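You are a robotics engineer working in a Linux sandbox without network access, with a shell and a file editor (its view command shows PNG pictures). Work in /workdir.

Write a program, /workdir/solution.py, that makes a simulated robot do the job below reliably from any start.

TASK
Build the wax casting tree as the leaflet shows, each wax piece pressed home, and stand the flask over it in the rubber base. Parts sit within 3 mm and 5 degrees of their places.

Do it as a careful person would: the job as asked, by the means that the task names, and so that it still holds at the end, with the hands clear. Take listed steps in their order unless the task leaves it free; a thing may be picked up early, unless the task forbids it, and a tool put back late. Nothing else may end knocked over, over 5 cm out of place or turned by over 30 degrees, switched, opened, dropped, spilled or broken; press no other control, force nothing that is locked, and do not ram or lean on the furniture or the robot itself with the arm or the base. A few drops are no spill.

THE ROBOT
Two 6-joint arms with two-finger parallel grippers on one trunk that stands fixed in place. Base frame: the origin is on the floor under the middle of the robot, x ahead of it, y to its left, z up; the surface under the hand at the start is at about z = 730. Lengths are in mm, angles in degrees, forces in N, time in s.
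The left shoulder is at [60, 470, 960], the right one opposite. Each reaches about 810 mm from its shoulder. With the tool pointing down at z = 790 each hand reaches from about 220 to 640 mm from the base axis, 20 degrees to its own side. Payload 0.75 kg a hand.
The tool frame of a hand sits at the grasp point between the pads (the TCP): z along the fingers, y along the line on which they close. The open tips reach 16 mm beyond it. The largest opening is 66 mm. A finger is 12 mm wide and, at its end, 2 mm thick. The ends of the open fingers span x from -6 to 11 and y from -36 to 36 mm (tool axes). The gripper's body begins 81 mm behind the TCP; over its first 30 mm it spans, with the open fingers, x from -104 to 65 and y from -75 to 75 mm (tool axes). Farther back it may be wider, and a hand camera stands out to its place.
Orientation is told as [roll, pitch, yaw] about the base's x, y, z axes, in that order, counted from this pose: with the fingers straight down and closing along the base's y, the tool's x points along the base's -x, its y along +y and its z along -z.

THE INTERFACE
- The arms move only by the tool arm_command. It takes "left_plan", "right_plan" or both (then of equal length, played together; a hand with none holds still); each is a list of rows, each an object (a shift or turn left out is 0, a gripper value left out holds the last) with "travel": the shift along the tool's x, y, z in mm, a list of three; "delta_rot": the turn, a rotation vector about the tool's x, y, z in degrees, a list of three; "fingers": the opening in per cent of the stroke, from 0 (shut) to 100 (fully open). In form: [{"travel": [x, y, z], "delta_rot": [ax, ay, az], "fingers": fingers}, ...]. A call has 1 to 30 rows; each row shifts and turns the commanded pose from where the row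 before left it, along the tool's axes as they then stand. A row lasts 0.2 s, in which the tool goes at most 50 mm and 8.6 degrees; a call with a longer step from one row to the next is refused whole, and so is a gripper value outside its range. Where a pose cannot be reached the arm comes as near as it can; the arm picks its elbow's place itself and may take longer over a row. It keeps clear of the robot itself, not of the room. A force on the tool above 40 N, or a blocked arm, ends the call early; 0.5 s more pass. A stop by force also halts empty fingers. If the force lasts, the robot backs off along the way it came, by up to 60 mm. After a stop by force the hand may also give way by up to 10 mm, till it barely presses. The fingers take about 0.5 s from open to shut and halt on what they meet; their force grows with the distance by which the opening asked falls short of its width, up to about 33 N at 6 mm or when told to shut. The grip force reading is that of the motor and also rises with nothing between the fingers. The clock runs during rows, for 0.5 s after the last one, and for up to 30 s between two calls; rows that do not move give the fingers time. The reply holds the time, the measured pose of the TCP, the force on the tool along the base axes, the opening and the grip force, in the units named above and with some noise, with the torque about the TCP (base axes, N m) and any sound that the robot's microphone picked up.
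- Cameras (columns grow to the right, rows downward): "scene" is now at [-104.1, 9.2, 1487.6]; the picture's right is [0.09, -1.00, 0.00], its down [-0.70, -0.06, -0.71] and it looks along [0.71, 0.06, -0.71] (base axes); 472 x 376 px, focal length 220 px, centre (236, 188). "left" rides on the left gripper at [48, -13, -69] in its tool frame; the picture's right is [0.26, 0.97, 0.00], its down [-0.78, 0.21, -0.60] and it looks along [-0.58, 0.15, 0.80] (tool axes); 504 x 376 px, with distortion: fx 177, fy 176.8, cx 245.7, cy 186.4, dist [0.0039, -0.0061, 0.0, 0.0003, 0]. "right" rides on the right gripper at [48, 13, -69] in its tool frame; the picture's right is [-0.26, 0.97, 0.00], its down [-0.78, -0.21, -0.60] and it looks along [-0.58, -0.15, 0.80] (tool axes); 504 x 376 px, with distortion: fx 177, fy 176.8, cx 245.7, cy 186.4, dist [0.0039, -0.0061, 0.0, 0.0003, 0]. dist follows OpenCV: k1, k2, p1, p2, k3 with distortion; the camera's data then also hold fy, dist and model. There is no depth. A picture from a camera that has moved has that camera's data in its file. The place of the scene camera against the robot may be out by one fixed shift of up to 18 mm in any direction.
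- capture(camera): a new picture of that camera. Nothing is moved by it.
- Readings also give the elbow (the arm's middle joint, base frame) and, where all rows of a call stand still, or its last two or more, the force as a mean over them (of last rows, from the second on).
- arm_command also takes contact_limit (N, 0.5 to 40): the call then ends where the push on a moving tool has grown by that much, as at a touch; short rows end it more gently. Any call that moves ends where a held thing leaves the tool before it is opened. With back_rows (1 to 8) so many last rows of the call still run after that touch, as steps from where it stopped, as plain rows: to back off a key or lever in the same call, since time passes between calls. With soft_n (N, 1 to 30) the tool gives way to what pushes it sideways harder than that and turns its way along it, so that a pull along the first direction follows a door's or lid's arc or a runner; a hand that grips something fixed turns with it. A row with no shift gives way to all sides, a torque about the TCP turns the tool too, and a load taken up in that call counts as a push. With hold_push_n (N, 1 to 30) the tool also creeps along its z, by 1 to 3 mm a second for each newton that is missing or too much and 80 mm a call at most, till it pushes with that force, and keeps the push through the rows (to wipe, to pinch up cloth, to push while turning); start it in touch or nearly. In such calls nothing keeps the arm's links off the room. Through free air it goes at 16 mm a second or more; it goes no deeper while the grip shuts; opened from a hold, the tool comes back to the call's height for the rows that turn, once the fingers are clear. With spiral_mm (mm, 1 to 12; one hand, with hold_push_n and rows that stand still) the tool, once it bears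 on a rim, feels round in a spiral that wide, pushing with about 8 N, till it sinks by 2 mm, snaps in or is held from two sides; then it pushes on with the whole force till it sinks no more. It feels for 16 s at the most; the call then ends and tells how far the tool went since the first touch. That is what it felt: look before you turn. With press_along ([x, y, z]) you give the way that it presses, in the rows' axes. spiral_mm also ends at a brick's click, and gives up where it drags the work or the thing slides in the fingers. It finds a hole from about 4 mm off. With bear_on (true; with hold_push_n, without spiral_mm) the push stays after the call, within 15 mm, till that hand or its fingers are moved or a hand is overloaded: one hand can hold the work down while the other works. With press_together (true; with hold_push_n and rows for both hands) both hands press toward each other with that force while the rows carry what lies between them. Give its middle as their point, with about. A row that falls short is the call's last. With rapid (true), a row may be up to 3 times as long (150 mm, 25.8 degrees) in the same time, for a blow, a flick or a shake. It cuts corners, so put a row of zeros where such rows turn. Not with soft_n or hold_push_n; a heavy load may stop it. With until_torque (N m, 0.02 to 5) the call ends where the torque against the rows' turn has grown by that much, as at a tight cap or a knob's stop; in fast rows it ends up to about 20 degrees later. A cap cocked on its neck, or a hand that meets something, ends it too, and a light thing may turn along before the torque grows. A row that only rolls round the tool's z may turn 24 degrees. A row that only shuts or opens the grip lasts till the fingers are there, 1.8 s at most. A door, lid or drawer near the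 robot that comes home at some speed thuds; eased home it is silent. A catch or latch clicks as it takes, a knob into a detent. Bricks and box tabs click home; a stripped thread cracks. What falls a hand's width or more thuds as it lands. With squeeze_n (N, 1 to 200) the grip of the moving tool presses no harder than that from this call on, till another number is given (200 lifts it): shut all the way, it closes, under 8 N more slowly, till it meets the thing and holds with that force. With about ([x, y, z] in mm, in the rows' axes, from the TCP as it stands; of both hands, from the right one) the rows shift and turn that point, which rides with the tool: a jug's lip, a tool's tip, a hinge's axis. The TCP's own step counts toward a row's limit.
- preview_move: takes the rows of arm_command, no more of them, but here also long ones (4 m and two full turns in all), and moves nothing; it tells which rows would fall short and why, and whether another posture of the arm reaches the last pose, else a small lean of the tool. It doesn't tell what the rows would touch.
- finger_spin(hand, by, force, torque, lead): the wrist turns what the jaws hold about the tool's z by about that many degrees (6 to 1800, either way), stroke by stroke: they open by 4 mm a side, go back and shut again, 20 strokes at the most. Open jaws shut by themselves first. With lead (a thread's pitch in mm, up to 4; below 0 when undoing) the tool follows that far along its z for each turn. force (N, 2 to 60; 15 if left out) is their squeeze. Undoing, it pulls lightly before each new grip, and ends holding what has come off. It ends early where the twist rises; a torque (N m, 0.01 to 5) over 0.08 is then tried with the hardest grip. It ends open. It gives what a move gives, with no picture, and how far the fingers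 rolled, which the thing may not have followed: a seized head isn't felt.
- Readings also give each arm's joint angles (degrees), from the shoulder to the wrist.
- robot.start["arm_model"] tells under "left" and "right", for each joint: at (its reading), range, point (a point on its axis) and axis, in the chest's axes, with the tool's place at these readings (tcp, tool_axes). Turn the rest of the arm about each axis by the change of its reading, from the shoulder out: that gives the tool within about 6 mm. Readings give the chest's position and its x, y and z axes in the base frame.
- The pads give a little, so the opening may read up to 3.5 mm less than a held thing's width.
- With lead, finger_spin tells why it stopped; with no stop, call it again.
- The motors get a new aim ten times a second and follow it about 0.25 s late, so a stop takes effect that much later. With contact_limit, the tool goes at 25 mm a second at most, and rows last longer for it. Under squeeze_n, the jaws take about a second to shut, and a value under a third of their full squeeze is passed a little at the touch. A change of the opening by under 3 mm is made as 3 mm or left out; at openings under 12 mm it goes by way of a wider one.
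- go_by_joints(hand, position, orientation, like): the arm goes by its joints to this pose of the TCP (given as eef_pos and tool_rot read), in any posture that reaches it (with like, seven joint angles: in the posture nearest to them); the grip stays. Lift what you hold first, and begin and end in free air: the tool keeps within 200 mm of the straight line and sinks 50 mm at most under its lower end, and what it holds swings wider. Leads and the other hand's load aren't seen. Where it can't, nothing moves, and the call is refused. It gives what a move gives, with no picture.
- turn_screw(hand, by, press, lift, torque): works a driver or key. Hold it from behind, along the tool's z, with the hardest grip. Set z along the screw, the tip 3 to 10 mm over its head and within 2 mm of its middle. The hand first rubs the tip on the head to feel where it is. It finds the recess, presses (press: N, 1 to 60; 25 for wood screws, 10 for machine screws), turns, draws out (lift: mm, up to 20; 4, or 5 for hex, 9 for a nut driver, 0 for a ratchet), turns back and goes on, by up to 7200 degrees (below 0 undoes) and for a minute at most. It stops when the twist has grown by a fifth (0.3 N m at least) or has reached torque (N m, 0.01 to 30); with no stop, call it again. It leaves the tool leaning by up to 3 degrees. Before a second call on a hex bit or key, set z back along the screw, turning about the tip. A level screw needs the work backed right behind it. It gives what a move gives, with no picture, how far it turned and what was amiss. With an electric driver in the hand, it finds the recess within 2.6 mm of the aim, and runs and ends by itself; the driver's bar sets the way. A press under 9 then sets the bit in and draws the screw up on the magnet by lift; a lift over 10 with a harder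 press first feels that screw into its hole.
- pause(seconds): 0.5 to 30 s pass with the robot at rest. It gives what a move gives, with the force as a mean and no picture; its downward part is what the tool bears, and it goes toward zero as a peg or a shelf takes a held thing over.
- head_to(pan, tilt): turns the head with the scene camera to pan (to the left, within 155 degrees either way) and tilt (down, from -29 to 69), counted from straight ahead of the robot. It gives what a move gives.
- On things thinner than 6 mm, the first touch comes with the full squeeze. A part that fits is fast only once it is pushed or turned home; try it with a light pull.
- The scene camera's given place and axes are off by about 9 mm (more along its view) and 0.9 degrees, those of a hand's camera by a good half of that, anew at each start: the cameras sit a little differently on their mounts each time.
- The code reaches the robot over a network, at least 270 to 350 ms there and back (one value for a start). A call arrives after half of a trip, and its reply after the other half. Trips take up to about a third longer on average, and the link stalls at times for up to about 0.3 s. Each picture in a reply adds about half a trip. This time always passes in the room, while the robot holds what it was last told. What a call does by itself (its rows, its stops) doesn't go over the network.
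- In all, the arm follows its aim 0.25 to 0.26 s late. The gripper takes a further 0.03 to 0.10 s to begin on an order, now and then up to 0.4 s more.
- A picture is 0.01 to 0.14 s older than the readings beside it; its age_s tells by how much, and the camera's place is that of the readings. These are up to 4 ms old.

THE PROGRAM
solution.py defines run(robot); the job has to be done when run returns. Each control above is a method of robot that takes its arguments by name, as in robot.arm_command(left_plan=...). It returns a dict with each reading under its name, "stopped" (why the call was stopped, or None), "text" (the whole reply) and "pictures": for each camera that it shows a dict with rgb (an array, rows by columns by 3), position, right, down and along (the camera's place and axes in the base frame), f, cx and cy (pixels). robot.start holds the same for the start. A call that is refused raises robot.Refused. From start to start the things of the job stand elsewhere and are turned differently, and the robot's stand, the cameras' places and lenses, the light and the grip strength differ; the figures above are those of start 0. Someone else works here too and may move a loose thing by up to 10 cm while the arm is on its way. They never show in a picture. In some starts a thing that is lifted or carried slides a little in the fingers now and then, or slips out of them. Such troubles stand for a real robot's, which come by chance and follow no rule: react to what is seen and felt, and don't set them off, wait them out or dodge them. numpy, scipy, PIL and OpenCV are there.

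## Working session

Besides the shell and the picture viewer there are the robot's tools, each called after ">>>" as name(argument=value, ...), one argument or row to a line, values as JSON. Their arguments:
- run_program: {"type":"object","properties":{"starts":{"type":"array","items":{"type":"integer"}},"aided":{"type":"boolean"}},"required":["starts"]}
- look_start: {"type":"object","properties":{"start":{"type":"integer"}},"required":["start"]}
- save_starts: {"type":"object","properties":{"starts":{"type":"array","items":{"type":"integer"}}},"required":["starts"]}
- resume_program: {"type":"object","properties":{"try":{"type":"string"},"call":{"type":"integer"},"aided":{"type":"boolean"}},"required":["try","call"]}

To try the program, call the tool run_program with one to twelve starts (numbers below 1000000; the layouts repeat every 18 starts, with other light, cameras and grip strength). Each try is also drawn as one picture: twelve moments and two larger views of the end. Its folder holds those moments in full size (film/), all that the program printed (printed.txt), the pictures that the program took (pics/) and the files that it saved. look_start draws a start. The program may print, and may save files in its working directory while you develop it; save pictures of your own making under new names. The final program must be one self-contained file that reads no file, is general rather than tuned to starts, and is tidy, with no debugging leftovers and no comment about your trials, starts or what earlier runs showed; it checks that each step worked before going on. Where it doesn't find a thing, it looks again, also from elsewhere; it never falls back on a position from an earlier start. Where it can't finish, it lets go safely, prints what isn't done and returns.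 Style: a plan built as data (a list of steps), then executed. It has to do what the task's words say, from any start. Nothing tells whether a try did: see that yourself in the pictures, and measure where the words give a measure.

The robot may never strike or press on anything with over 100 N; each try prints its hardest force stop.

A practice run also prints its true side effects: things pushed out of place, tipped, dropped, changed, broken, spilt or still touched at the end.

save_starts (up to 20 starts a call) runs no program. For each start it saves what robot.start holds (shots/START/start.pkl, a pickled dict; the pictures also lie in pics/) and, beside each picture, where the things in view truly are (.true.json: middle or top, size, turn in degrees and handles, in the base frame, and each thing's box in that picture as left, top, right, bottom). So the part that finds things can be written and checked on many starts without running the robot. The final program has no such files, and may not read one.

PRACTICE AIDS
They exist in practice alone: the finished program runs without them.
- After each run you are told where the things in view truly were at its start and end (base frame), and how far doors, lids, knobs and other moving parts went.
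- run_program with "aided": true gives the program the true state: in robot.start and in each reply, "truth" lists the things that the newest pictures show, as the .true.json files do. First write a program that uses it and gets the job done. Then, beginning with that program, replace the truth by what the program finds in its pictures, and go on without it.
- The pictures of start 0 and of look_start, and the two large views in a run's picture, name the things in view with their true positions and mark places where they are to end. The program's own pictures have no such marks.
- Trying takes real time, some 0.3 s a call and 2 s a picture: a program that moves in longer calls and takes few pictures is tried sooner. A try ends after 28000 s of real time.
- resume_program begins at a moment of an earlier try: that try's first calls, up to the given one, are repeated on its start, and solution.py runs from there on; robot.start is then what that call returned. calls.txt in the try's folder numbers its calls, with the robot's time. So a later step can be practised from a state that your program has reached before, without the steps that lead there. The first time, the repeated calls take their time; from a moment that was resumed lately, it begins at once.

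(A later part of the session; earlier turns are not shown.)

```bash
cd /workdir; cat src/e_arm* src/f_world*
```

```text
# ---------------------------------------------------------------------------------------- arms

JOINTS = [0, 1, 3, 4, 5, 6]
TOOL_DOWN = np.diag([-1.0, 1.0, -1.0])
FULL_GAP = 66.0
STOPS = np.array([180, 69.5, 180, 180, 180, 180])


def picture_pose(picture):
    axes = np.c_[picture["right"], picture["down"], picture["along"]]
    return pose(Rotation.from_matrix(axes).as_matrix(), picture["position"])


def within_limits(q):
    return ((q > [-120, -60, 21, -150, 12, -168]) & (q < [120, 67, 150, 150, 120, 168])).all(-1)


class Kinematics:
    """A six-joint arm with a spherical wrist, as the robot's own model describes it."""

    def __init__(self, model, chest):
        self.at, self.range = np.array(model["at"])[JOINTS], np.array(model["range"])[JOINTS]
        self.points, self.axes = np.array(model["point"])[JOINTS] + chest, unit(np.array(model["axis"])[JOINTS])
        self.tool = pose(Rotation.from_matrix(np.array(model["tool_axes"]).T).as_matrix(), model["tcp"] + chest)
        self.tool, self.points, self.axes = self.chain(np.zeros(6))
        self.at = np.zeros(6)
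        self.shoulder, elbow, wrist = self.points[[1, 2, 4]]
        self.upper, self.fore = elbow - self.shoulder, wrist - elbow
        self.wrist = carry(inverse(self.tool), wrist)
        self.signs = np.sign([self.axes[0, 2], self.axes[3] @ self.fore, self.axes[5] @ self.fore])

    def chain(self, q):
        """The tool's pose and each joint's point and axis."""
        T, points, axes = np.eye(4), [], []
        for point, axis, angle in zip(self.points, self.axes, (q - self.at) * DEG):
            points.append(carry(T, point))
            axes.append(T[:3, :3] @ axis)
            R = turn(axis * angle)
            T = T @ pose(R, point - R @ point)
        return T @ self.tool, np.array(points), np.array(axes)

    def forward(self, q):
        return self.chain(q)[0]

    def solve(self, poses):
        """Joint angles, elbow up and wrist bent down, for tool poses; NaN where out of reach."""
        poses = np.reshape(poses, (-1, 4, 4))
        x, y, z = (poses[:, :3, :3] @ self.wrist + poses[:, :3, 3] - self.shoulder).T
        a, b, far = np.linalg.norm(self.upper), np.linalg.norm(self.fore), np.sqrt(x * x + y * y + z * z)
        rise, azimuth = np.arctan2(z, np.hypot(x, y)), np.arctan2(y, x)
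        upper = rise + np.arccos(np.clip((a * a + far * far - b * b) / (2 * a * far), -1, 1))
        fore = rise - np.arccos(np.clip((b * b + far * far - a * a) / (2 * b * far), -1, 1))
        shoulder = np.arctan2(self.upper[2], self.upper[0]) - upper
        pitch = np.arctan2(self.fore[2], self.fore[0]) - fore
        forearm = Rotation.from_euler("ZY", np.c_[azimuth, pitch])
        wrist = forearm.inv() * Rotation.from_matrix(poses[:, :3, :3] @ self.tool[:3, :3].T)
        roll, bend, spin_ = wrist.as_euler("ZYZ").T
        q = np.c_[azimuth * self.signs[0], shoulder, pitch - shoulder,
                  roll * self.signs[1], bend, spin_ * self.signs[2]] / DEG
        q[far > a + b - 1] = np.nan
        return q

    def polish(self, q, T, rounds=2):
        """Newton steps that bring joint angles onto a tool pose."""
        for _ in range(rounds):
            now, points, axes = self.chain(q)
            J = np.vstack([np.cross(axes, now[:3, 3] - points).T, 200 * axes.T])
            error = np.r_[T[:3, 3] - now[:3, 3], 200 * Rotation.from_matrix(T[:3, :3] @ now[:3, :3].T).as_rotvec()]
            q = q + J.T @ np.linalg.solve(J @ J.T + 25 * np.eye(6), error) / DEG
        return q


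class Joints:
    """The end of an arm's chain: the joint readings, their offsets and their flex under gravity."""

    def __init__(self, belief, kinematics):
        self.belief, self.kinematics = belief, kinematics
        self.q, self.errors = np.zeros(6), np.zeros(10)
        self.slot = belief.add(self, np.r_[np.full(6, 1.3), np.full(4, 0.5)] * DEG)
        self.cache = None, None

    def absorb(self, x):
        self.errors = self.errors + x / DEG

    def effects(self, q):
        """The change of each joint angle for each error."""
        upper, fore = np.sin(q[1] * DEG), np.sin((q[1] + q[2]) * DEG)
        ahead, (roll, bend) = np.cos((q[1] + q[2]) * DEG), q[3:5] * DEG
        hand = fore * np.cos(bend) + ahead * np.sin(bend) * np.cos(roll)
        loads = [(0.6 * upper + 0.4 * fore + 0.1 * hand), 0.8 * fore + 0.2 * hand,
                 -fore * np.sin(bend) * np.sin(roll), fore * np.cos(bend) * np.cos(roll) + ahead * np.sin(bend)]
        return np.c_[np.eye(6), np.eye(6)[:, 1:5] * loads]

    def offset(self, q):
        return self.effects(q) @ self.errors

    def chain(self, x=None):
        q = self.q + self.effects(self.q) @ (self.errors if x is None else self.errors + x[self.slot] / DEG)
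        if not np.array_equal(q, self.cache[0]):
            self.cache = q, self.kinematics.chain(q)
        return self.cache[1]

    def world(self, x=None):
        return self.chain(x)[0]

    def jacobian(self):
        _, points, axes = self.chain()
        J = np.zeros((6, len(self.belief.P)))
        J[:, self.slot] = np.vstack([np.cross(points, axes).T, axes.T]) @ self.effects(self.q)
        return J


# Each joint is a spring (N m a degree) between its aim and its angle. Within a band of lag (degrees)
# friction holds it and it only creeps (time constant in s); the readings show a share of that friction.
STIFFNESS = np.array([3.5, 3.75, 7.3, 1.1, 2.4, 0.9])
BAND = np.array([[-0.125, -1.5, -0.39, -0.19, -0.2, -0.18], [0.125, 0.89, 0.31, 0.19, 0.2, 0.18]])
CREEP = np.array([10, 50, 10, 12, 12, 12])
FRICTION_SHOWN = 0.57
NUDGES = np.array(list(itertools.product(range(-3, 4), repeat=3)))
WANDER = spread(0.5, 0.15)
FINGERS = [finger(side) for side in (-1, 1)]
FINGER_COVERS = [finger(side, grow=0.9) for side in (-1, 1)]
HOUSING = Shape((ROBOT, [box((-27, 27), (-76, 76), (-128, -81)), box((-104, -20), (-23, 23), (-155, -88)),
                         post(0, 0, -235, -128, 32, sides=8)]))
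LINK = Shape((ROBOT, [post(0, 0, -20, 320, 32, sides=8)]))


def finger_balls(shape):
    """Balls (x, y, z, radius) that trace the surface of a finger."""
    balls = []
    for part in shape.parts:
        low, high = part.reshape(2, 4, 3)
        for share in np.linspace(0, 1, 10 if part[:, 2].max() > 0 else 2, endpoint=False):
            corners = low + share * (high - low)
            balls += [[*(a + b) / 2, 0] for a, b in itertools.combinations_with_replacement(corners, 2)]
    return np.unique(np.round(balls, 2), axis=0)


FINGER_BALLS = [finger_balls(shape) for shape in FINGERS]
HOUSING_BALLS = np.array([[x, y, z, 14] for x in (-14, 14) for y in range(-64, 65, 16) for z in (-94, -115)]
                         + [[x, y, z, 15] for x in (-91, -68, -40) for y in (-10, 10) for z in (-103, -124, -142)]
                         + [[0, 0, z, 36] for z in (-150, -175, -200)], float)


class Arm:
    """One arm with its gripper and camera."""

    def __init__(self, world, name):
        self.world, self.name, self.belief = world, name, world.belief
        start, belief = world.robot.start, world.belief
        self.kinematics = Kinematics(start["arm_model"][name], np.array(start["chest position"]))
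        self.joints = Joints(belief, self.kinematics)
        self.tool = Frame(belief, self.joints, np.eye(4), WANDER)
        self.fingers = [Body(belief, "finger", shape, self.tool, np.eye(4)) for shape in FINGERS]
        self.covers = [Body(belief, "finger", shape, self.tool, np.eye(4)) for shape in FINGER_COVERS]
        self.links = [Body(belief, "link", LINK, None, np.eye(4)) for _ in range(2)]
        self.housing = Body(belief, "housing", HOUSING, self.tool, np.eye(4))
        self.parts, self.held = self.covers + [self.housing] + self.links, None
        self.read(start)
        self.mount = inverse(self.kinematics.forward(self.q)) @ picture_pose(start["pictures"][name])
        self.camera = Frame(belief, self.tool, self.mount, spread((3, 3, 8), 0.5))
        self.command = self.q.copy()
        View(start["pictures"][name], self.camera).fit(self.fingers, self.fingers, world.rng)

    @property
    def q(self):
        return self.joints.q

    def read(self, reply):
        R = Rotation.from_euler("xyz", reply[self.name + "_tool_rot"], degrees=True).as_matrix() @ TOOL_DOWN
        angles = np.array(reply[self.name + "_joint angles"])[JOINTS]
        self.moved_to(self.kinematics.polish(angles, pose(R, reply[self.name + "_eef_pos"])))
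        self.gap = reply[self.name + "_finger_gap"]
        self.force = np.array(reply.get(self.name + "_mean force", reply[self.name + "_force"]))
        _, points, axes = self.joints.chain()
        torques = np.cross(axes, points[4] - points) @ self.force / 1000 + axes @ reply[self.name + "_torque"]
        self.lag = -torques / (FRICTION_SHOWN * STIFFNESS)
        for side, plain, cover in zip((-1, 1), self.fingers, self.covers):
            plain.T = cover.T = shift(y=side * self.gap / 2)

    def moved_to(self, q):
        """Takes new joint readings; what was learnt of the local error fades with the distance."""
        kept, slot, P = np.exp(-np.linalg.norm(q - self.q) / 60), self.tool.slot, self.belief.P
        P[slot, :] *= kept
        P[:, slot] *= kept
        self.tool.loosen(WANDER * np.sqrt(1 - kept ** 2))
        self.tool.T, self.joints.q = twist(kept * untwist(self.tool.T)), q
        _, points, axes = self.joints.chain()
        for link, a, b in zip(self.links, points[[1, 2]], points[[2, 4]]):
            link.T = pose(np.c_[np.cross(axes[1], unit(b - a)), axes[1], unit(b - a)], a)

    def view(self):
        picture = self.world.ask("capture", camera=self.name)["pictures"][self.name]
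        self.moved_to(self.kinematics.polish(self.q, picture_pose(picture) @ inverse(self.mount)))
        return View(picture, self.camera)

    def pose_at(self, q):
        return self.kinematics.forward(q + self.joints.offset(q)) @ self.tool.T

    def angles_for(self, poses):
        """The joint readings at which the tool truly stands at these poses; NaN where it cannot."""
        q = self.kinematics.solve(poses @ inverse(self.tool.T)) - self.joints.offset(self.q)
        q[~within_limits(q)] = np.nan
        return q

    def exact(self, T):
        q = self.kinematics.solve(T @ inverse(self.tool.T))[0]
        if np.isnan(q).any():
            raise Trouble(f"the {self.name} arm cannot reach")
        q = self.kinematics.polish(q, T @ inverse(self.tool.T))
        return q - self.joints.offset(q - self.joints.offset(q))

    def balls(self, q, gap, load):
        """Points and radii that cover the arm and the points of its load."""
        T, points, _ = self.kinematics.chain(q + self.joints.offset(q))
        x, y, z = self.camera.T[:3, 3]
        local = np.vstack([FINGER_BALLS[0] - [0, gap / 2, 0, 0], FINGER_BALLS[1] + [0, gap / 2, 0, 0], HOUSING_BALLS,
                           [[self.mount[0, 3] + 6, self.mount[1, 3], self.mount[2, 3] - 7, 15], [x, y, z, 4]],
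                           np.c_[load, np.zeros(len(load))]])
        links = np.vstack([np.linspace(points[4], points[2], 8), np.linspace(points[2], points[1], 8)[1:5]])
        return (np.vstack([carry(T @ self.tool.T, local[:, :3]), links]),
                np.r_[local[:, 3], np.full(len(links), 38)])

    def send(self, commands, gap=None):
        """Plays joint commands, a row for each; tells whether all of them ran."""
        rows, last = [], self.kinematics.forward(self.command)
        for command in commands:
            goal = self.kinematics.forward(command)
            step = untwist(inverse(last) @ goal)
            count = int(max(np.linalg.norm(step[:3]) / 49, np.linalg.norm(step[3:]) / DEG / 8.4)) + 1
            for left in range(count, 0, -1):
                step = untwist(inverse(last) @ goal) / left
                step[:3] = step[:3].round(1)
                rows.append({"travel": step[:3].tolist(), "delta_rot": (step[3:] / DEG).tolist()})
                last = last @ twist(step)
        if gap is not None:
            rows[0]["fingers"] = float(np.clip(100 * gap / FULL_GAP, 0, 100))
        self.command = np.array(commands[-1])
        return self.play(rows, last)

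    def play(self, rows, goal):
        for first in range(0, len(rows), 30):
            reply = self.world.ask("arm_command", **{self.name + "_plan": rows[first:first + 30]})
            if reply["stopped"] or "out of reach" in reply["text"]:
                self.command = self.q.copy()
                return False
        self.command = self.kinematics.polish(self.command, goal)
        return True

    def follow(self, path, gap=None, relax=True):
        """Moves along a joint path, aiming ahead of each joint by as much as its friction needs."""
        aims, lag = [], np.clip(self.command - self.q, *BAND)
        for before, q in zip([self.q, *path], path):
            lag = np.clip(lag + (q - before) * 20, *BAND)
            aims.append(q + lag)
        done = self.send(aims + [aims[-1]] + [path[-1] if relax else aims[-1]] * 3, gap)
        self.trim()
        return done

    def trim(self):
        """In free air the force readings tell where the joints are really aimed."""
        if (np.abs(self.lag - np.clip(self.lag, *BAND)) < 0.4).all():
            self.command += 0.4 * (self.q + self.lag - self.command)

    def levers(self, point):
        """The shift of a point of the hand for one degree of each joint."""
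        _, points, axes = self.joints.chain()
        return np.cross(axes, point - points).T * DEG

    def per_mm(self, q):
        """The turn of each joint that shifts the tool by one mm along each axis."""
        T, points, axes = self.kinematics.chain(q)
        return np.linalg.inv(np.vstack([np.cross(axes, T[:3, 3] - points).T * DEG, axes.T]))[:, :3]

    def nudge(self, point, error, weights):
        """Shifts the aim so that slip and creep will carry a point of the hand by `error`.

        The aim is not turned, as the robot follows small turns only coarsely.
        """
        T, per_mm = self.joints.world(), self.per_mm(self.q)
        lag, best = (self.lag + self.command - self.q) / 2, np.zeros(3)
        band = np.minimum(BAND[0], lag), np.maximum(BAND[1], lag)
        for size in (3, 1, 0.3, 0.1):
            shifts = best + size * NUDGES
            lags = lag + shifts @ per_mm.T
            moves = lags - np.clip(lags, *band) * np.exp(-2 / CREEP)
            misses = (moves @ self.levers(point).T - error) * weights
            best = shifts[((misses ** 2).sum(1) + 0.01 * (shifts ** 2).sum(1)).argmin()]
        travel = (best @ T[:3, :3]).round(1)
        self.play([{"travel": travel.tolist()}, {}, {}], self.kinematics.forward(self.command) @ shift(*travel))

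    def press(self, point, force, advance, sway=0):
        """Aims the joints so that a point of the hand bears straight down, wiggling by sway (mm) to free it."""
        goal = self.exact(shift(z=-advance) @ self.tool.world())
        torques = self.levers(point).T @ (-force * EZ) / DEG / 1000
        aim = goal + torques / STIFFNESS + np.clip((goal - self.q) * 5, *BAND)
        wiggle = np.vstack([circle(0.5 * sway, 5), circle(sway, 5)[1:]]) if sway else np.zeros((1, 2))
        aims = [aim + self.per_mm(aim)[:, :2] @ side for side in wiggle]
        self.send([np.minimum(q, STOPS) for q in [(self.command + aim) / 2, *aims, aim, aim]])

    def slacken(self):
        self.send(list(np.linspace(self.command, self.q, 4)[1:]) + [self.q] * 2)

    def grip(self, gap, rest=3):
        self.send([self.command] * rest, gap)

    def glide(self, a, b, speed=30):
        """A joint path from a to b that starts and ends gently; speed is in mm a row."""
        step = untwist(inverse(self.kinematics.forward(a)) @ self.kinematics.forward(b))
        length = max(np.linalg.norm(step[:3]), 5.5 * np.linalg.norm(step[3:]) / DEG, 4.5 * np.abs(b - a).max())
        share = np.linspace(0, 1, int(1.3 * length / speed) + 3)[1:]
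        return list(a + np.outer(share - 0.6 * np.sin(2 * np.pi * share) / (2 * np.pi), b - a))

    def slide(self, goal, step=5, relax=True):
        """Moves the tool along a straight line; step is in mm a row."""
        start = self.tool.world()
        way = untwist(inverse(start) @ goal)
        count = int(max(np.linalg.norm(way[:3]), 2 * np.linalg.norm(way[3:]) / DEG) / step) + 1
        if not self.follow([self.exact(between(start, goal, (i + 1) / count)) for i in range(count)], relax=relax):
            raise Trouble(f"the {self.name} arm was stopped")


def lean(azimuth, tilt, roll=0):
    """The tool pointing down, tilted towards an azimuth with its camera beneath, then rolled."""
    return spin(azimuth) @ spin(-tilt, EY) @ pose(TOOL_DOWN) @ spin(roll)


# --------------------------------------------------------------------------------------- world

class Lost(Trouble):
    """A thing is not where it was believed to be."""

    def __init__(self, body):
        super().__init__(f"the {body.name} is not where it was")
        self.body = body


class World:
    """The robot and what it knows of the things on the table."""

    def __init__(self, robot):
        self.robot, self.belief, self.rng = robot, Belief(), np.random.default_rng(0)
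        self.left, self.right = self.arms = [Arm(self, name) for name in ("left", "right")]
        self.board = self.body("board", None, np.eye(4), spread(1, 1))
        self.base = self.body("base", self.board, np.eye(4), spread((0.6, 0.6, 0.1), (0.1, 0.1, 1)))
        self.stock = {name: [self.body(name, self.board, shift(x, y, RACK_TOP - PEG), spread(0.2, (0.5, 0.5, 1)))
                             for x, y in holes] for name, holes in RACKS.items()}
        self.stock |= {name: [self.body(name, self.board, np.eye(4), spread(1, 1))] for name in LOOSE}
        self.red, self.green, self.flask = (self.stock[name][0] for name in LOOSE)
        self.things, self.fixtures, self.sounds = [], [self.body("platform", None, np.eye(4))], []

    def body(self, name, parent, T, sigma=None):
        return Body(self.belief, name, SHAPES[name], parent, T, sigma)

    def ask(self, control, **arguments):
        """Calls the robot and takes in the readings and sounds of its reply."""
        try:
            reply = getattr(self.robot, control)(**arguments)
        except self.robot.Refused as reason:
            raise Trouble(f"{control} was refused: {reason}") from None
        if reply.get("heard"):
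            self.sounds.append(reply["heard"])
        for arm in self.arms:
            if arm.name + "_eef_pos" in reply:
                arm.read(reply)
        return reply

    def other(self, arm):
        return self.right if arm is self.left else self.left

    def scene(self, eye=None):
        parts = [part for arm in self.arms for part in arm.parts if arm is not eye or part not in arm.links]
        return self.things + self.fixtures + parts

    def fit(self, view, eye=None, needed=()):
        """Fits all known things to a picture, and counts how often a thing was missed in its place."""
        found = view.fit(self.things, self.scene(eye), self.rng, needed)
        for body in self.things:
            if found and body.samples > 60 and not 0.15 < body.support < 0.3:
                body.misses = body.misses + 1 if body.support < 0.2 else 0
        return found

    def look(self, arm, needed=()):
        return self.fit(arm.view(), arm, needed)
```

```bash
cd /workdir; cat src/g_motion* src/h_search*
```

```text
# -------------------------------------------------------------------------------------- motion

PARKED = np.array([0, 0, 105, 0, 62, 0.0])
HOVER = 25.0


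class Room:
    """The free space of an arm, at one opening and with its load, among all that stands still."""

    def __init__(self, world, arm, gap, spare=(), alone=False):
        bodies = [body for body in world.things + world.fixtures if body not in spare and body is not arm.held]
        solids, other = [(body.shape, body.world(), 0) for body in bodies], world.other(arm)
        for drop in () if alone else (0, PEG + HOVER) if other.held else (0,):
            solids += [(body.shape, shift(z=-drop) @ body.world(), 12) for body in other.parts]
        self.solids = [(shape, inverse(T), margin) for shape, T, margin in solids]
        self.bounds = np.array([[*carry(T, shape.middle), shape.radius + margin] for shape, T, margin in solids])
        self.arm, self.gap, self.rng = arm, gap, world.rng
        carried = arm.held and arm.held not in spare
        self.load = carry(arm.held.T, arm.held.shape.probes) if carried else np.zeros((0, 3))

    def at(self, q, within=15):
        """The arm's clearance in a posture."""
        if np.isnan(q).any():
            return -np.inf
        points, radii = self.arm.balls(q, self.gap, self.load)
        near = (cdist(self.bounds[:, :3], points) - radii).min(1) < self.bounds[:, 3] + within
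        return min((shape.clearance(carry(T, points), radii + margin, within)
                    for shape, T, margin in itertools.compress(self.solids, near)), default=within)

    def route(self, start, goal, patience):
        """The corners of a free joint path, or None. Two trees grow from its ends: upwards, then by chance."""
        ends = [(q, self.at(q) - 0.5) for q in (start, goal)]

        def free(a, b):
            need = 14 if attempt < 24 else 8
            return all(self.at(q) > min(need, *(room + need / 12 * np.abs(q - end).max() for end, room in ends))
                       for q in self.rng.permutation(np.linspace(a, b, int(np.abs(b - a).max() / 1.2) + 2)))

        trees = [[start]], [[goal]]
        for attempt in range(patience if ends[1][1] > -1 else 0):
            mine, theirs = trees[attempt % 2], trees[1 - attempt % 2]
            if attempt:
                path = mine[-1] if attempt < 24 else mine[self.rng.integers(len(mine))]
                step = np.array([0, -3.0, 0, 0, 0, 0]) + self.rng.normal(size=6) * (attempt >= 24) * [3, 3, 4, 5, 5, 5]
                q = path[-1] + step * (1 if attempt < 24 else self.rng.uniform(0.4, 3))
                if not (within_limits(q) and free(path[-1], q)):
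                    continue
                mine.append(path + [q])
            rest = theirs[-1] if attempt < 24 else min(theirs, key=lambda way: way[-1][1] + self.rng.normal(0, 8))
            if free(mine[-1][-1], rest[-1]):
                corners = (mine[-1] + rest[::-1])[::-1 if attempt % 2 else 1]
                for i in range(len(corners) - 2, 0, -1):
                    if free(corners[i - 1], corners[i + 1]):
                        del corners[i]
                return corners
        return None


def check_hold(arm):
    if arm.held and arm.gap < arm.held.grip.width * 0.5 - 0.5:
        raise Lost(arm.held)


def travel(world, arm, goal, gap=None, speed=35):
    """Takes an arm to a posture round all obstacles; an empty hand goes to the given opening."""
    other = world.other(arm)
    for _ in range(3):
        yields = goal is not PARKED and not other.held and np.abs(other.q - PARKED).max() > 5
        corners = Room(world, arm, max(arm.gap, gap or 0)).route(arm.q, goal, 16 if yields else 300)
        if corners:
            done = arm.follow([q for a, b in zip(corners, corners[1:]) for q in arm.glide(a, b, speed)], gap)
            check_hold(arm)
            if done:
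                return
        elif yields:
            park(world, other)
        else:
            break
    raise Trouble(f"the {arm.name} arm finds no free way")


def park(world, arm):
    if np.abs(arm.q - PARKED).max() > 5:
        travel(world, arm, PARKED, speed=45)


def vantages(world, arm, points, distances, floor):
    """Postures, with the camera's positions, that have the points in the picture and beside the hand."""
    rng, count = world.rng, 8000
    azimuth, rise = rng.uniform(-180, 180, count), rng.uniform(8, 75, count)
    away = Rotation.from_euler("ZY", np.c_[azimuth, -rise], degrees=True).apply(EX)
    eyes = points.mean(0) + away * rng.uniform(*distances, (count, 1))
    angles = np.c_[azimuth + 180 + rng.uniform(-55, 55, count), -rng.uniform(-5, 70, count), rng.normal(0, 8, count)]
    poses = np.tile(np.eye(4), (count, 1, 1))
    poses[:, :3, :3] = Rotation.from_euler("ZYX", angles, degrees=True).as_matrix() @ TOOL_DOWN
    poses[:, :3, 3] = eyes - poses[:, :3, :3] @ arm.camera.T[:3, 3]
    postures = arm.angles_for(poses)
    rays = unit(points - eyes[:, None]) @ poses[:, :3, :3]
    seen = rays @ arm.camera.T[:3, :3]
    good = (np.abs(seen[..., :2]) < seen[..., 2:] * [1.1, 0.85]).all((1, 2)) & ~np.isnan(postures[:, 0])
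    good = np.flatnonzero(good & (np.minimum(poses[:, 2, 3], eyes[:, 2]) > floor))
    hand = arm.covers + [arm.housing]
    for margin in (0.12 * EX, -0.12 * EX, 0.12 * EY, -0.12 * EY):
        sights = unit(rays[good] + margin).reshape(-1, 3)
        hits = first_hits(hand, [part.T for part in hand], arm.camera.T[:3, 3], sights)[1]
        good = good[(hits == ROOM).reshape(len(good), len(points)).all(1)]
    return postures[good], eyes[good]


def watch(world, arm, points, distances, cost, floor=0, ignored=()):
    """Takes an arm to the best place from which its camera has a clear view; tells if there is one.

    The cost is a function of the camera's positions, and floor is the least height of the hand.
    """
    postures, eyes = vantages(world, arm, points, distances, floor)
    costs = cost(eyes) + 0.001 * np.abs(postures - arm.q).max(1)
    scene = [body for body in world.scene() if body not in arm.parts and body not in ignored]
    poses, room, tries = [body.world() for body in scene], Room(world, arm, arm.gap), 0
    for i in np.argsort(costs)[:400]:
        clear = first_hits(scene, poses, eyes[i], unit(points - eyes[i]))[0] > np.linalg.norm(points - eyes[i], axis=1) - 4
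        if clear.all() and room.at(postures[i]) > 12 and tries < 3:
            try:
                travel(world, arm, postures[i])
                return True
            except Trouble:
                tries += 1
    return False


# -------------------------------------------------------------------------------------- search

BOARD_HEIGHT = 739.0
WORK_AREA = np.array([[-235, -390], [170, 325]])


class Snapshot:
    """A picture tied to the board, with all that was known to be in it; used to find a lost thing."""

    def __init__(self, world, view, lost):
        self.view, self.camera = view, inverse(world.board.world()) @ view.camera.world()
        self.eye = self.camera[:3, 3]
        self.scene = [body for body in world.scene() if body is not lost and body.name != "link"]
        self.poses = [inverse(world.board.world()) @ body.world() for body in self.scene]
        bare = box(range(-170, 140, 15), range(-320, 330, 15), [0])
        pixels = self.pixels(bare)
        bare = pixels[view.inside(pixels) & (self.hits(bare)[1] == BOARD)]
        self.tint = np.median(view.at(view.look(0), bare), axis=0) if len(bare) else np.zeros(3)

    def pixels(self, points):
        return self.view.pixels(carry(inverse(self.camera), points))

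    def hits(self, points):
        return first_hits(self.scene, self.poses, self.eye, unit(points - self.eye))

    def stain(self, points, material):
        """How surely the picture has the colour of a wax at each point, from 0 to 1."""
        pixels, colour = self.pixels(points), LOOKS[material, :2]
        change = (self.view.at(self.view.look(0), pixels) - self.tint)[:, :2]
        return np.clip((change @ colour / (colour @ colour) - 0.3) / 0.3, 0, 1) * self.view.inside(pixels, 1)

    def spot_wax(self, shape, rejected):
        """Where the largest unexplained patch of a wax part's colour lies."""
        xs, ys = [np.arange(low, high, 2.5) for low, high in WORK_AREA.T]
        points = box(xs, ys, [0.4 * shape.radius])
        stain = self.stain(points, shape.material[0])
        marked = np.flatnonzero(stain)
        stain[marked] *= np.isin(self.hits(points[marked])[1], (TABLE, BOARD, WOOD, RUBBER, STEEL))
        for body, T in zip(self.scene, self.poses):
            if body.shape.material[0] == shape.material[0]:
                aside = np.cross(unit(points[marked] - self.eye), carry(T, body.shape.middle) - self.eye)
                stain[marked] *= np.linalg.norm(aside, axis=1) > body.shape.radius
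        for place in rejected:
            stain *= np.linalg.norm(points - place, axis=1) > 30
        density = cv2.GaussianBlur(stain.reshape(len(xs), len(ys)), (0, 0), shape.radius / 6).ravel()
        return points[density.argmax()] if density.max() > 0.04 else None

    def spot_flask(self, area, rejected):
        """The pose within an area at which the flask's pattern of holes best matches the picture."""
        holes = np.array([hole for hole in FLASK_HOLES if abs(wrap(hole[0])) < 40], float)
        places = box(*[np.arange(low, high, 3.0) for low, high in area.T], [0])
        places[(places[:, 0] < -200) | (places[:, 1] < -350), 2] = -9
        for place in rejected:
            places = places[np.linalg.norm((places - place)[:, :2], axis=1) > 15]
        facing = np.arctan2(*(self.eye - places).T[1::-1]) / DEG
        light, scores, yaws = self.view.look(0)[..., 2].copy(), [], np.arange(-15, 15, 5)
        for yaw in yaws:
            angles = (facing[:, None] + yaw + holes[:, 0] + np.reshape([0, -15, 15], (3, 1, 1))) * DEG
            wall = np.stack([np.cos(angles), np.sin(angles), 0 * angles], -1) * FLASK_RADIUS + holes[:, 1:] * EZ
            pixels = self.pixels(places[:, None] + wall)
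            hole, left, right = self.view.at(light, pixels)
            depth = np.minimum(left, right) - hole - np.abs(left - right) / 2
            scores.append((np.clip(depth, -0.03, 0.08) * self.view.inside(pixels).all(0)).mean(1))
        i, j = np.unravel_index(np.argmax(scores), np.shape(scores))
        return shift(*places[j]) @ spin(facing[j] + yaws[i]) if scores[i][j] > 0.01 else None

    def spot(self, body, rejected):
        """Roughly where the middle of a lost thing is, on the board; None if it is not to be seen."""
        if body.name != "flask":
            return self.spot_wax(body.shape, rejected)
        T = self.spot_flask(WORK_AREA, rejected)
        return None if T is None else carry(T, body.shape.middle)


def match_silhouettes(snapshots, shape, middle, rng):
    """The pose near a place at which a wax part best covers its colour in all the snapshots."""
    cell, cells = shape.radius / 13, 48
    filling = shape.filling(0.75 * cell)
    centroid, screens = filling.mean(0), []
    for shot in snapshots:
        along = unit(middle - shot.eye)
        across = unit(np.cross(along, EZ))
        axes, far = np.array([across, np.cross(along, across), along]), np.linalg.norm(middle - shot.eye)
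        points = middle + box(*[(np.arange(cells) + 0.5 - cells / 2) * cell] * 2, [0]) @ axes
        distance, material, _ = shot.hits(points)
        free = (distance > far - 15) & (material != shape.material[0]) & shot.view.inside(shot.pixels(points))
        screens.append((axes, far, ((shot.stain(points, shape.material[0]) - 0.4) * free).astype(np.float32)))

    def cover(turns, shifts):
        total = 0
        for axes, far, worth in screens:
            seen = ((axes @ turns.as_matrix()) @ (filling - centroid).T + (shifts @ axes.T)[..., None]).astype(np.float32)
            i, j = np.clip(seen[:, :2] * (far / cell) / (far + seen[:, 2:]) + cells / 2, 0, cells - 1).astype(int).swapaxes(0, 1)
            covered = np.zeros((len(shifts), cells * cells), np.float32)
            np.put_along_axis(covered, i * cells + j, 1, axis=1)
            total = total + covered @ worth
        return total

    grid = box(*[(np.arange(cells) + 0.5 - cells / 2) * cell] * 2)
    centres = [np.maximum(worth, 1e-6) @ grid[:, :2] / np.maximum(worth, 1e-6).sum() for _, _, worth in screens]
    offset = np.linalg.lstsq(np.vstack([axes[:2] for axes, _, _ in screens]), np.concatenate(centres), rcond=0.1)[0]
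    tilts = np.r_[np.zeros(200), rng.uniform(0, 60, 1000), np.arccos(rng.uniform(-1, 0.5, 1800)) / DEG]
    turns = Rotation.from_euler("ZYZ", np.c_[rng.uniform(0, 360, 3000), tilts, rng.uniform(0, 360, 3000)], degrees=True)
    shifts = np.tile(offset, (len(tilts), 1))
    scores = cover(turns, shifts)
    best = np.concatenate([group[np.argsort(-scores[group])[:12]] for group in np.split(np.arange(3000), [200, 1200])])
    for keep, size in zip((36, 24, 12, 8, 4, 3, 2, 1), (1, 0.8, 0.6, 0.5, 0.4, 0.3, 0.2, 0.2)):
        pick = np.repeat(best, 700 // len(best)).reshape(len(best), -1)
        jitter = rng.standard_normal((*pick.shape, 6)) * spread(1.3 * cell, 8) * size
        jitter[:, 0] = 0
        jitter = jitter.reshape(-1, 6)
        turns, shifts = Rotation.from_rotvec(jitter[:, 3:]) * turns[pick.ravel()], shifts[pick.ravel()] + jitter[:, :3]
        scores = cover(turns, shifts)
        best = scores.reshape(pick.shape).argmax(1) + np.arange(len(pick)) * pick.shape[1]
        best = best[np.argsort(-scores[best])[:keep]]
    return pose(turns[best[0]].as_matrix(), middle + shifts[best[0]]) @ shift(*-centroid)


def overview(world):
    """A picture of the scene camera with both arms out of its way."""
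    for arm in world.arms:
        park(world, arm)
    return View(world.ask("capture", camera="scene")["pictures"]["scene"], world.head)


def behold(world, arm, place, radius, distance, direction, floor):
    """Fits a picture of a place on the board, taken as nearly as may be from a given direction."""
    points = carry(world.board.world(), place + radius * np.array([EX, -EX, EY, -EY]) + 0.5 * radius * EZ)
    wanted = points.mean(0) + distance * unit(direction)
    cost = lambda eyes: np.linalg.norm(eyes - wanted, axis=1) / distance
    if not watch(world, arm, points, (0.7 * distance, 1.6 * distance), cost, floor):
        return None
    view = arm.view()
    world.fit(view, arm)
    return view


def nearest_free_arm(world, place):
    point = carry(world.board.world(), place)
    return min((arm for arm in world.arms if not arm.held), key=lambda arm: np.linalg.norm(arm.kinematics.shoulder - point))


def safe_height(world):
    """How low a searching hand may go: above the flask, as long as its place is unknown."""
    return world.board.position[2] + (60 if world.flask in world.things else FLASK_HEIGHT + 45)


def inspect(world, body, place):
    """Looks closely at a place and enters the lost thing if it is there."""
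    arm, radius, shots = nearest_free_arm(world, place), body.shape.radius, []
    toward = arm.kinematics.shoulder - carry(world.board.world(), place)
    for side in (0,) if body is world.flask else (-50, 50):
        direction = carry(spin(side), unit(toward * [1, 1, 0])) + EZ
        view = behold(world, arm, place, min(radius, 40), 70 + 2 * radius, direction, safe_height(world))
        if view:
            shots.append(Snapshot(world, view, body))
    if not shots:
        return False
    if body is world.flask:
        T, sigma = shots[-1].spot_flask(place[:2] + [[-25], [25]], []), spread((3, 3, 2), (0.7, 0.7, 4))
    else:
        T, sigma = match_silhouettes(shots, body.shape, place, world.rng), spread(2, 4)
    if T is None:
        return False
    body.reset(world.board, T, sigma, shift(*body.shape.middle))
    if not shots[-1].view.fit([body], world.scene(arm) + [body], world.rng, [body]):
        return False
    world.things.append(body)
    body.misses = 0
    return True


def lookouts(world, body):
    """Snapshots in which to seek a lost thing: from the head, then from the hands over each quarter."""
    view = overview(world)
    world.fit(view)
    yield Snapshot(world, view, body)
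    for place in box((-110, 50), (-260, -80, 80, 240), [50]):
        arm = nearest_free_arm(world, place)
        view = behold(world, arm, place, 30, 230, carry(spin(world.rng.uniform(120, 240)), [1, 0, 2]), safe_height(world))
        if view:
            yield Snapshot(world, view, body)


def find(world, body):
    """Seeks a loose thing from scratch."""
    for arm in world.arms:
        park(world, arm)
    world.things = [thing for thing in world.things if thing is not body]
    for _ in range(2):
        rejected = []
        for shot in lookouts(world, body):
            place = shot.spot(body, rejected)
            if place is not None:
                if inspect(world, body, place):
                    return
                rejected.append(place)
    raise Trouble(f"the {body.name} is nowhere to be seen")


def find_board(world):
    """Finds the board with the base and the racked pieces, then checks it with both hand cameras."""
    kit = [world.board, world.base] + [piece for name in RACKS for piece in world.stock[name]]
    furniture = [world.body(name, world.board, np.eye(4)) for name in ("table", "leaflet")]
    poses = np.array([shift(x, y, BOARD_HEIGHT) @ spin(yaw)
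                      for x, y, yaw in box(range(340, 680, 7), range(-300, 240, 7), (-8, -4, 0, 4, 8))])
    for pan, tilt in ((0, 52), (-12, 46), (12, 58)):
        world.ask("head_to", pan=pan, tilt=tilt)
        picture = world.ask("capture", camera="scene")["pictures"]["scene"]
        world.head = Frame(world.belief, None, picture_pose(picture), spread((10, 10, 16), 0.8))
        view = overview(world)
        world.board.T = poses[len(poses) // 2]
        best = poses[view.scan(world.board, kit, kit + furniture, poses).argmax()]
        world.board.reset(None, best, spread((25, 25, 4), (0.1, 0.1, 2)))
        if view.fit(kit, kit + furniture, world.rng, [world.board]):
            break
    else:
        raise Trouble("the board is nowhere to be seen")
    world.things, world.fixtures = kit, world.fixtures + furniture
    for arm, place, direction in ((world.left, (-20, 150, 50), (-1, 0.3, 1.8)), (world.left, (-20, 80, 50), (0, 1, 1.5)),
                                  (world.right, (-30, -60, 50), (-1, -0.6, 1.8))):
        behold(world, arm, np.array(place), 30, 260, np.array(direction), safe_height(world))


def find_loose_things(world):
    view = overview(world)
    world.fit(view)
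    shot = Snapshot(world, view, None)
    for body in (world.flask, world.green, world.red):
        place = shot.spot(body, [])
        if place is None or not inspect(world, body, place):
            find(world, body)
```

```bash
cd /workdir; cat src/i_grasp* src/j_handle* src/k_job*
```

```text
# ------------------------------------------------------------------------------------ planning

class Grip:
    """A way to hold a thing. Its frame lies between the pads, with y along the closing line and z up.

    A flat piece may be taken askew, as it turns in its rack to suit the fingers.
    """

    def __init__(self, frame, tilt, width, opening, cost, askew=0, bite=5):
        self.frame, self.width, self.opening, self.cost, self.askew = frame, width, opening, cost, askew
        self.hold = frame @ lean(0, tilt) @ shift(-3, 0, bite - 16)
        self.take = spin(askew) @ self.hold


def flat_grips(height, width):
    return [Grip(spin(side) @ shift(z=height), tilt, width, 22 + abs(askew) / 4, abs(tilt - 42) / 5 + abs(askew) / 4, askew)
            for side, tilt, askew in box((-90, 90), range(22, 63, 5), (0, -9, 9, -17, 17, -25, 25))]


def trunk_grips(height, width):
    return [Grip(spin(side) @ shift(z=height), tilt, width, 30, abs(tilt - 35) / 5)
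            for side, tilt in box(range(0, 360, 15), range(5, 70, 10))]


def wall_grips(radius, top, width):
    return [Grip(spin(angle) @ shift(radius, 0, top - 9 + tilt / 12) @ spin(side), tilt, width, 28, abs(tilt - 20) / 5, bite=9)
            for angle, side, tilt in box(range(0, 360, 15), (-90, 90), range(0, 55, 10))]


GRIPS = {"ring": flat_grips(31, 6.7), "leaf": flat_grips(30, 3.8), "fan": flat_grips(32, 3.8),
         "red": trunk_grips(39, 12.2), "green": trunk_grips(47, 11),
         "flask": wall_grips(FLASK_RADIUS - 0.75, FLASK_HEIGHT, 2)}


class Seat:
    """A place for a thing: its pose there, the turns that look alike, and how it goes in."""

    def __init__(self, parent, T, turns, depth=PEG, rise=PEG + HOVER, snaps=True):
        self.parent, self.T, self.turns = parent, T, turns
        self.depth, self.rise, self.snaps, self.thing = depth, rise, snaps, None

    def world(self):
        return self.parent.world() @ self.T


class Move:
    def __init__(self, arm, body, grip, seat, turn_):
        self.arm, self.body, self.grip, self.seat, self.turn = arm, body, grip, seat, turn_


def strain(q):
    """How awkward postures are: stretched out, with a straight wrist or near a joint's stop."""
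    over = [(q[..., 1] - 52) / 4, (30 - q[..., 4]) / 6, (np.abs(q[..., 3]) - 110) / 15, (np.abs(q[..., 5]) - 130) / 15,
            (q[..., 4] - 105) / 6, (40 - q[..., 2]) / 8]
    return np.nan_to_num((np.maximum(over, 0) ** 2).sum(0), nan=np.inf)


def reach_cost(arm, poses, rises):
    """The strain of tool poses and of the places straight above them."""
    costs = [strain(arm.angles_for(shift(z=rise) @ poses.reshape(-1, 4, 4))) for rise in rises]
    return np.max(costs, axis=0).reshape(poses.shape[:-2])


def headroom(world, arm, body, gap, T):
    """The least clearance of the hand on its way down to a tool pose."""
    room = Room(world, arm, gap, spare=[body], alone=True)
    return min(room.at(q, 8) for q in arm.angles_for(np.array([shift(z=rise) @ T for rise in (0, 12, HOVER)])))


def pick_headroom(world, arm, body, grip):
    T = body.world() @ grip.take
    points, radii = arm.balls(arm.angles_for(T[None])[0], grip.opening, np.zeros((0, 3)))
    own = body.shape.clearance(carry(inverse(body.world()), points), radii, 8)
    return min(headroom(world, arm, body, grip.opening, T), 2 * own)


def crowding(clearance):
    return np.inf if clearance < 2 else 40 / clearance - 5


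def first(entries):
    return entries[0]


def cheapest(costs, extra):
    """The index with the least sum of a known cost and an extra one that is dear to work out."""
    best = np.inf, None
    for tried, i in enumerate(np.argsort(costs, axis=None)):
        index = np.unravel_index(i, costs.shape)
        if costs[index] >= best[0] or best[1] and tried > 300:
            break
        best = min(best, (costs[index] + extra(*index), index), key=first)
    return best


def plan_move(world, arm, body, seat):
    """The best way for an arm to take a thing to a seat, with its cost."""
    grips = GRIPS[body.name]
    if body.name in RACKS and angle_between(body.world()[:3, 2], EZ) > 30:
        grips = [grip for grip in grips if not grip.askew]
    takes = body.world() @ np.array([grip.take for grip in grips])
    places = seat.world() @ np.array([spin(angle) for angle in seat.turns]) @ np.array([[grip.hold] for grip in grips])
    lift = seat.rise if body is world.flask else HOVER
    costs = reach_cost(arm, takes, (0, lift)) / 2 + [grip.cost for grip in grips]
    costs = costs[:, None] + reach_cost(arm, places, (0, seat.rise))
    picking = functools.cache(lambda i: crowding(pick_headroom(world, arm, body, grips[i])))
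    cost, index = cheapest(costs, lambda i, j: picking(i) if picking(i) == np.inf else
                           picking(i) + crowding(headroom(world, arm, body, grips[i].width + 9, places[i, j])))
    return cost, index and Move(arm, body, grips[index[0]], seat, seat.turns[index[1]])


def plan_relay(world, body, seat):
    """The best first move of a flat piece to a free hole in a rack, from which it can go on to its seat."""
    best, home = (np.inf, None), body.T
    taken = [carry(inverse(world.board.world()), thing.position)[:2] for thing in world.things if thing is not body]
    for x, y in itertools.chain(*RACKS.values()):
        if np.linalg.norm(np.array(taken) - (x, y), axis=1).min() > 25:
            for yaw in (0, -20, 20):
                stand = Seat(world.board, shift(x, y, RACK_TOP - PEG) @ spin(yaw), (0, 180), snaps=False)
                body.T = stand.T
                onward = plan_move(world, world.builder, body, seat)[0]
                body.T = home
                for arm in world.arms if onward < best[0] else ():
                    cost, move = plan_move(world, arm, body, stand)
                    best = min(best, (cost + onward, move), key=first)
    return best


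def plan_step(world, name, seats):
    """The next move towards filling one of the seats with a thing of the given kind."""
    bodies = [body for body in world.stock[name] if not body.seat]
    seats, arms = [seat for seat in seats if not seat.thing], world.arms
    if name in RACKS:
        arms, side = [world.builder], np.sign(world.builder.kinematics.shoulder[1])
        bodies.sort(key=lambda body: -side * body.position[1])
        seats.sort(key=lambda seat: side * seat.T[1, 3])
    for body in bodies:
        options = [plan_move(world, arm, body, seats[0]) for arm in arms]
        if name in RACKS and options[0][0] > 25:
            cost, move = plan_relay(world, body, seats[0])
            options.append((cost + 15, move))
        cost, move = min(options, key=first)
        if move:
            return move
    raise Trouble(f"no way to take the {name} to its place")


def plan_turn(world, handle, angle):
    """The arm, the grip and the arc that take a part of the tree as far as they can through an angle."""
    grips, centre = [grip for grip in GRIPS[handle.name] if not grip.askew], world.base.world()
    for share in (1, 0.85, 0.7, 0.55):
        arc = [centre @ spin(part) @ inverse(centre) for part in np.linspace(0, share * angle, 16)]
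        poses = np.array([[T @ handle.world() @ grip.hold for T in arc[::5]] for grip in grips])
        costs = np.array([reach_cost(arm, poses, (0, HOVER)).max(1) for arm in world.arms])
        room = lambda i, j: min(headroom(world, world.arms[i], handle, grips[j].opening, T) for T in poses[j])
        index = cheapest(costs + [grip.cost for grip in grips], lambda i, j: crowding(room(i, j)))[1]
        if index:
            return world.arms[index[0]], grips[index[1]], arc
    raise Trouble("no way to turn the tree")


def plan_stance(world):
    """Which arm sets the flat pieces, and how far the base is turned to bring their cups within its reach."""
    red = shift(z=BOSS_TOP - PEG)
    green = red @ shift(z=RED_TOP - PEG)
    seats = np.array([red @ shift(x, y, RED_CUP_TOP - PEG) for x, y in RED_CUPS]
                     + [green @ shift(x, y, GREEN_CUP_TOP - PEG) for x, y in GREEN_CUPS])
    holds = np.array([grip.hold for grip in GRIPS["ring"] if not grip.askew])
    takes = np.array([grip.take for grip in GRIPS["ring"]])
    pieces = np.array([piece.world() for name in RACKS for piece in world.stock[name]])
    options = []
    for arm in world.arms:
        relays = (reach_cost(arm, pieces[:, None] @ takes, [0]).min(1) > 15).sum()
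        for angle in (0, -20, 20, -28, 28, -36, 36):
            worst = reach_cost(arm, world.board.world() @ spin(angle) @ seats[:, None] @ holds, [0]).min(1).max()
            options.append((worst + 3 * relays + (4 + abs(angle) / 20) * bool(angle), arm, angle))
    return min(options, key=first)[1:]


# ------------------------------------------------------------------------------------ handling

SLIDING = spread((1.5, 0.2, 1.5), (0.6, 3, 0.6))


def settle(arm, goal, point, tolerance):
    """Nudges a point of the hand to where it would be with the tool at the goal."""
    for _ in range(5):
        now = carry(arm.tool.world(), point)
        error = carry(goal, point) - now
        if np.linalg.norm(error) < tolerance:
            return
        arm.nudge(now, error, np.ones(3))


def confirm(world, arm, body):
    """Makes sure that a thing stands where it is believed to be, or nearly."""
    view = arm.view()
    if not world.fit(view, arm, [body]) and body.samples:
        body.loosen(spread((3, 3, 1), (4, 4, 8)), shift(*body.shape.middle))
        if not world.fit(view, arm, [body]):
            raise Lost(body)


def reach_for(world, arm, body, grip):
    """Brings the open fingers down round a thing, checking on the way that it is still there."""
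    goal = lambda rise: shift(z=rise) @ body.world() @ grip.take
    far = arm.angles_for(np.array([goal(rise) for rise in (70, 55, 40, HOVER)]))
    room = Room(world, arm, grip.opening, alone=True)
    travel(world, arm, next((q for q in far if room.at(q) > 10), arm.exact(goal(HOVER))), grip.opening)
    if Room(world, arm, grip.opening, spare=[body]).at(arm.exact(goal(0))) < 1:
        park(world, world.other(arm))
    for rise, step in ((18, 10), (0, 4)):
        confirm(world, arm, body)
        arm.slide(goal(rise), step)
    confirm(world, arm, body)
    settle(arm, goal(0), carry(inverse(grip.hold), grip.frame[:3, 3]), 1.0)


def shut_on(arm, body, grip):
    arm.grip(0, rest=5)
    if abs(arm.gap - grip.width) > 1.5 + 0.1 * grip.width:
        withdraw(arm, grip.opening)
        raise Lost(body)


def withdraw(arm, gap, rise=HOVER + 10):
    arm.grip(gap, rest=4)
    arm.slide(shift(z=rise) @ arm.tool.world(), 6)


def pick(world, move):
    arm, body, grip = move.arm, move.body, move.grip
    reach_for(world, arm, body, grip)
    shut_on(arm, body, grip)
    body.T = body.T @ spin(grip.askew)
    body.attach(arm.tool)
    arm.held, body.grip = body, grip
    flat = body.name in RACKS
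    body.loosen(spread((0.7, 2, 0.5), (3, 2, 6 if flat else 2)), grip.frame)
    body.pin(inverse(grip.hold), spread((50, 0.25, 50), (1, 50, 1 if flat else 50)), grip.frame)
    arm.slide(shift(z=HOVER) @ arm.tool.world(), 4)
    check_hold(arm)
    study(world, arm, [arm])


def study(world, arm, eyes, slack=1.0):
    """Finds anew how the thing sits in the fingers."""
    body = arm.held
    views = [(eye, eye.view()) for eye in eyes]
    for scale in (slack, 2, 4):
        body.loosen(scale * SLIDING, body.grip.frame)
        if [eye for eye, view in views if world.fit(view, eye, [body])]:
            return
    if world.flask is not body:
        raise Lost(body)


def post_observer(world, arm, seat):
    """Takes the free hand's camera to where it sees best what the working hand's camera cannot."""
    mouth = carry(seat.world(), seat.depth * EZ)
    size = arm.held.shape.radius

    def doubt(eyes):
        rays = np.stack(np.broadcast_arrays(eyes - mouth, arm.camera.position - mouth), 1)
        square = (rays ** 2).sum(-1)[..., None, None]
        sureness = ((np.eye(3) - rays[..., None] * rays[..., None, :] / square) / square).sum(1)
        return np.sqrt(np.diagonal(np.linalg.inv(sureness), axis1=1, axis2=2) @ [1, 1, 0.5]) / 200

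    points = mouth + np.outer([2, 8, 18], EZ)
    ignored = [arm.held] + (world.things if arm.held is world.flask else [])
    return watch(world, world.other(arm), points, (50 + 1.5 * size, 330), doubt, ignored=ignored)


def lower(world, arm, seat, offset):
    """Feels the held thing down to the mouth of its seat; tells whether it got there in line."""
    for _ in range(14):
        error = carry(seat.world(), [*offset, seat.depth]) - arm.held.position
        height, aside = -error[2], np.hypot(*error[:2])
        if height < 0.2:
            return aside < 2
        error[2] = np.clip(-1 - height, -2.5, 0) if aside < 0.7 + 0.2 * height else np.clip(2 - height, -2, 1)
        arm.nudge(arm.held.position, error, np.array([1, 1, 0.7]))
        check_hold(arm)
        if height > 2:
            arm.trim()
    return height < 1.5


def snapped(world):
    return any("snap" in sound for sound in world.sounds)


def push_home(world, arm, seat):
    """Wiggles the thing in with a light push, then presses ever harder; tells whether it is home."""
    body, force, stalls = arm.held, 4, 0
    left = lambda: carry(inverse(seat.world()), body.position)[2]
    while force < 26 and stalls < 4:
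        before = left()
        arm.press(body.position, force, np.clip(before, 0.5, 2), sway=2.5 + stalls if before > 2.5 else 0)
        check_hold(arm)
        if snapped(world) or not seat.snaps and left() < 2:
            return True
        if left() < 2.5:
            force += 4
        elif before - left() < 1:
            force, stalls = force + 1, stalls + 1
    return False


def insert(world, move):
    """Takes the held thing to its seat and presses it home."""
    arm, body, seat = move.arm, move.body, move.seat
    goal = lambda rise: seat.world() @ shift(z=rise) @ spin(move.turn) @ inverse(body.T)
    travel(world, arm, arm.exact(goal(seat.rise)))
    study(world, arm, [arm])
    eyes = [world.other(arm), arm] if post_observer(world, arm, seat) else [arm]
    study(world, arm, eyes, 0.5)
    world.sounds = []
    for rise in np.arange(seat.rise, seat.depth + 30, -35)[1:]:
        arm.slide(goal(rise), 5)
        study(world, arm, eyes, 0.3)
    for attempt in range(5):
        arm.slide(goal(seat.depth + 8), 3, relax=False)
        study(world, arm, eyes, 0.3)
        offset = world.rng.normal(0, 0.2 * attempt, 2)
        home = lower(world, arm, seat, offset) and push_home(world, arm, seat)
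        arm.slacken()
        world.base.loosen(spread((0.3, 0.3, 0), (0, 0, 0.7)))
        if home or snapped(world):
            return
        study(world, arm, eyes, 0.7)
        depth = carry(inverse(seat.world()), body.position)[2]
        arm.slide(shift(z=seat.depth + 12 - depth) @ arm.tool.world(), 4)
        study(world, arm, eyes, 0.7)
    raise Trouble(f"the {body.name} does not go in")


def release(world, move):
    """Lets go of a thing in its seat and enters it there."""
    arm, body, seat = move.arm, move.body, move.seat
    body.attach(seat.parent)
    arm.held = None
    withdraw(arm, arm.gap + 10)
    keyed = len(seat.turns) == 4
    turn_ = 0 if keyed else heading(inverse(seat.T) @ body.T)
    body.reset(seat.parent, seat.T @ spin(turn_), spread(0.2, (0.5, 0.5, 0.5 if keyed else 2)))
    if seat.parent is not world.board:
        seat.thing, body.seat = body, seat
    confirm(world, arm, body)


def turn_tree(world, handle, angle):
    """Turns the tree with its base, by its topmost part, until it stands at an angle to the board."""
    base = world.base
    for _ in range(4):
        change = angle - heading(inverse(world.board.world()) @ world.red.world())
        if abs(change) < (6 if angle else 2.5):
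            return
        arm, grip, arc = plan_turn(world, handle, change)
        reach_for(world, arm, handle, grip)
        shut_on(arm, handle, grip)
        start = arm.tool.world()
        arm.follow([arm.exact(T @ start) for T in arc[1:]])
        base.T = base.T @ spin(heading(arm.tool.world() @ inverse(start)))
        base.loosen(spread((0.5, 0.5, 0), (0, 0, 3)))
        world.board.loosen(spread((1, 1, 0), (0, 0, 0.3)))
        arm.slacken()
        withdraw(arm, grip.opening)
        confirm(world, arm, base)
    raise Trouble("the tree does not turn")


# ----------------------------------------------------------------------------------------- job

def recover(world, body):
    """Finds a thing again that was moved or has slipped from the fingers."""
    for arm in world.arms:
        if arm.held is body:
            body.attach(world.board)
            arm.held = None
            world.things.remove(body)
    find(world, body)


def fill(world, name, seats):
    """Fills each of the seats with a thing of the given kind."""
    move, setbacks = None, 0
    while not all(seat.thing for seat in seats):
        try:
            if not (move and move.arm.held):
                for body in (world.flask, world.green, world.red):
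                    if body.misses >= 2 and not body.seat:
                        recover(world, body)
                move = plan_step(world, name, seats)
                pick(world, move)
            insert(world, move)
            release(world, move)
        except Trouble as trouble:
            setbacks += 1
            print(f"Trying again: {trouble}.")
            if setbacks > 5:
                raise
            if isinstance(trouble, Lost) and not trouble.body.seat:
                recover(world, trouble.body)


def take_stance(world):
    world.builder, angle = plan_stance(world)
    turn_tree(world, world.red, angle)


def clear_hands(world):
    for arm in world.arms:
        park(world, arm)


def make_plan(world):
    """The leaflet's steps, as (what, action, arguments)."""
    square, flat, any_way = (0, 90, 180, 270), (0, 180), range(0, 360, 15)
    trunk = lambda parent, top: [Seat(parent, shift(z=top - PEG), square)]
    cups = lambda parent, places, top: [Seat(parent, shift(x, y, top - PEG), flat) for x, y in places]
    rim = [Seat(world.base, shift(z=BASE_FLOOR), any_way, depth=10, rise=145, snaps=False)]
    return [
        ("find the board", find_board, ()),
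        ("find the tiers and the flask", find_loose_things, ()),
        ("press the red tier into the base", fill, ("red", trunk(world.base, BOSS_TOP))),
        ("bring the cups within reach", take_stance, ()),
        ("press the rings into the red cups", fill, ("ring", cups(world.red, RED_CUPS, RED_CUP_TOP))),
        ("press the green tier into the red one", fill, ("green", trunk(world.red, RED_TOP))),
        ("press the leaves into the green cups", fill, ("leaf", cups(world.green, GREEN_CUPS, GREEN_CUP_TOP))),
        ("press the fan into the top", fill, ("fan", cups(world.green, [(0, 0)], GREEN_TOP))),
        ("leave the tree square to the board", turn_tree, (world.stock["fan"][0], 0)),
        ("stand the flask in the base", fill, ("flask", rim)),
        ("take the hands clear", clear_hands, ()),
    ]


def run(robot):
    world = World(robot)
    plan = make_plan(world)
    for number, (what, action, arguments) in enumerate(plan):
        try:
            action(world, *arguments)
        except Trouble as trouble:
            print(f"Giving up: {trouble}. Not done: " + "; ".join(step[0] for step in plan[number:]) + ".")
            return
        print(f"Done: {what}.")
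```

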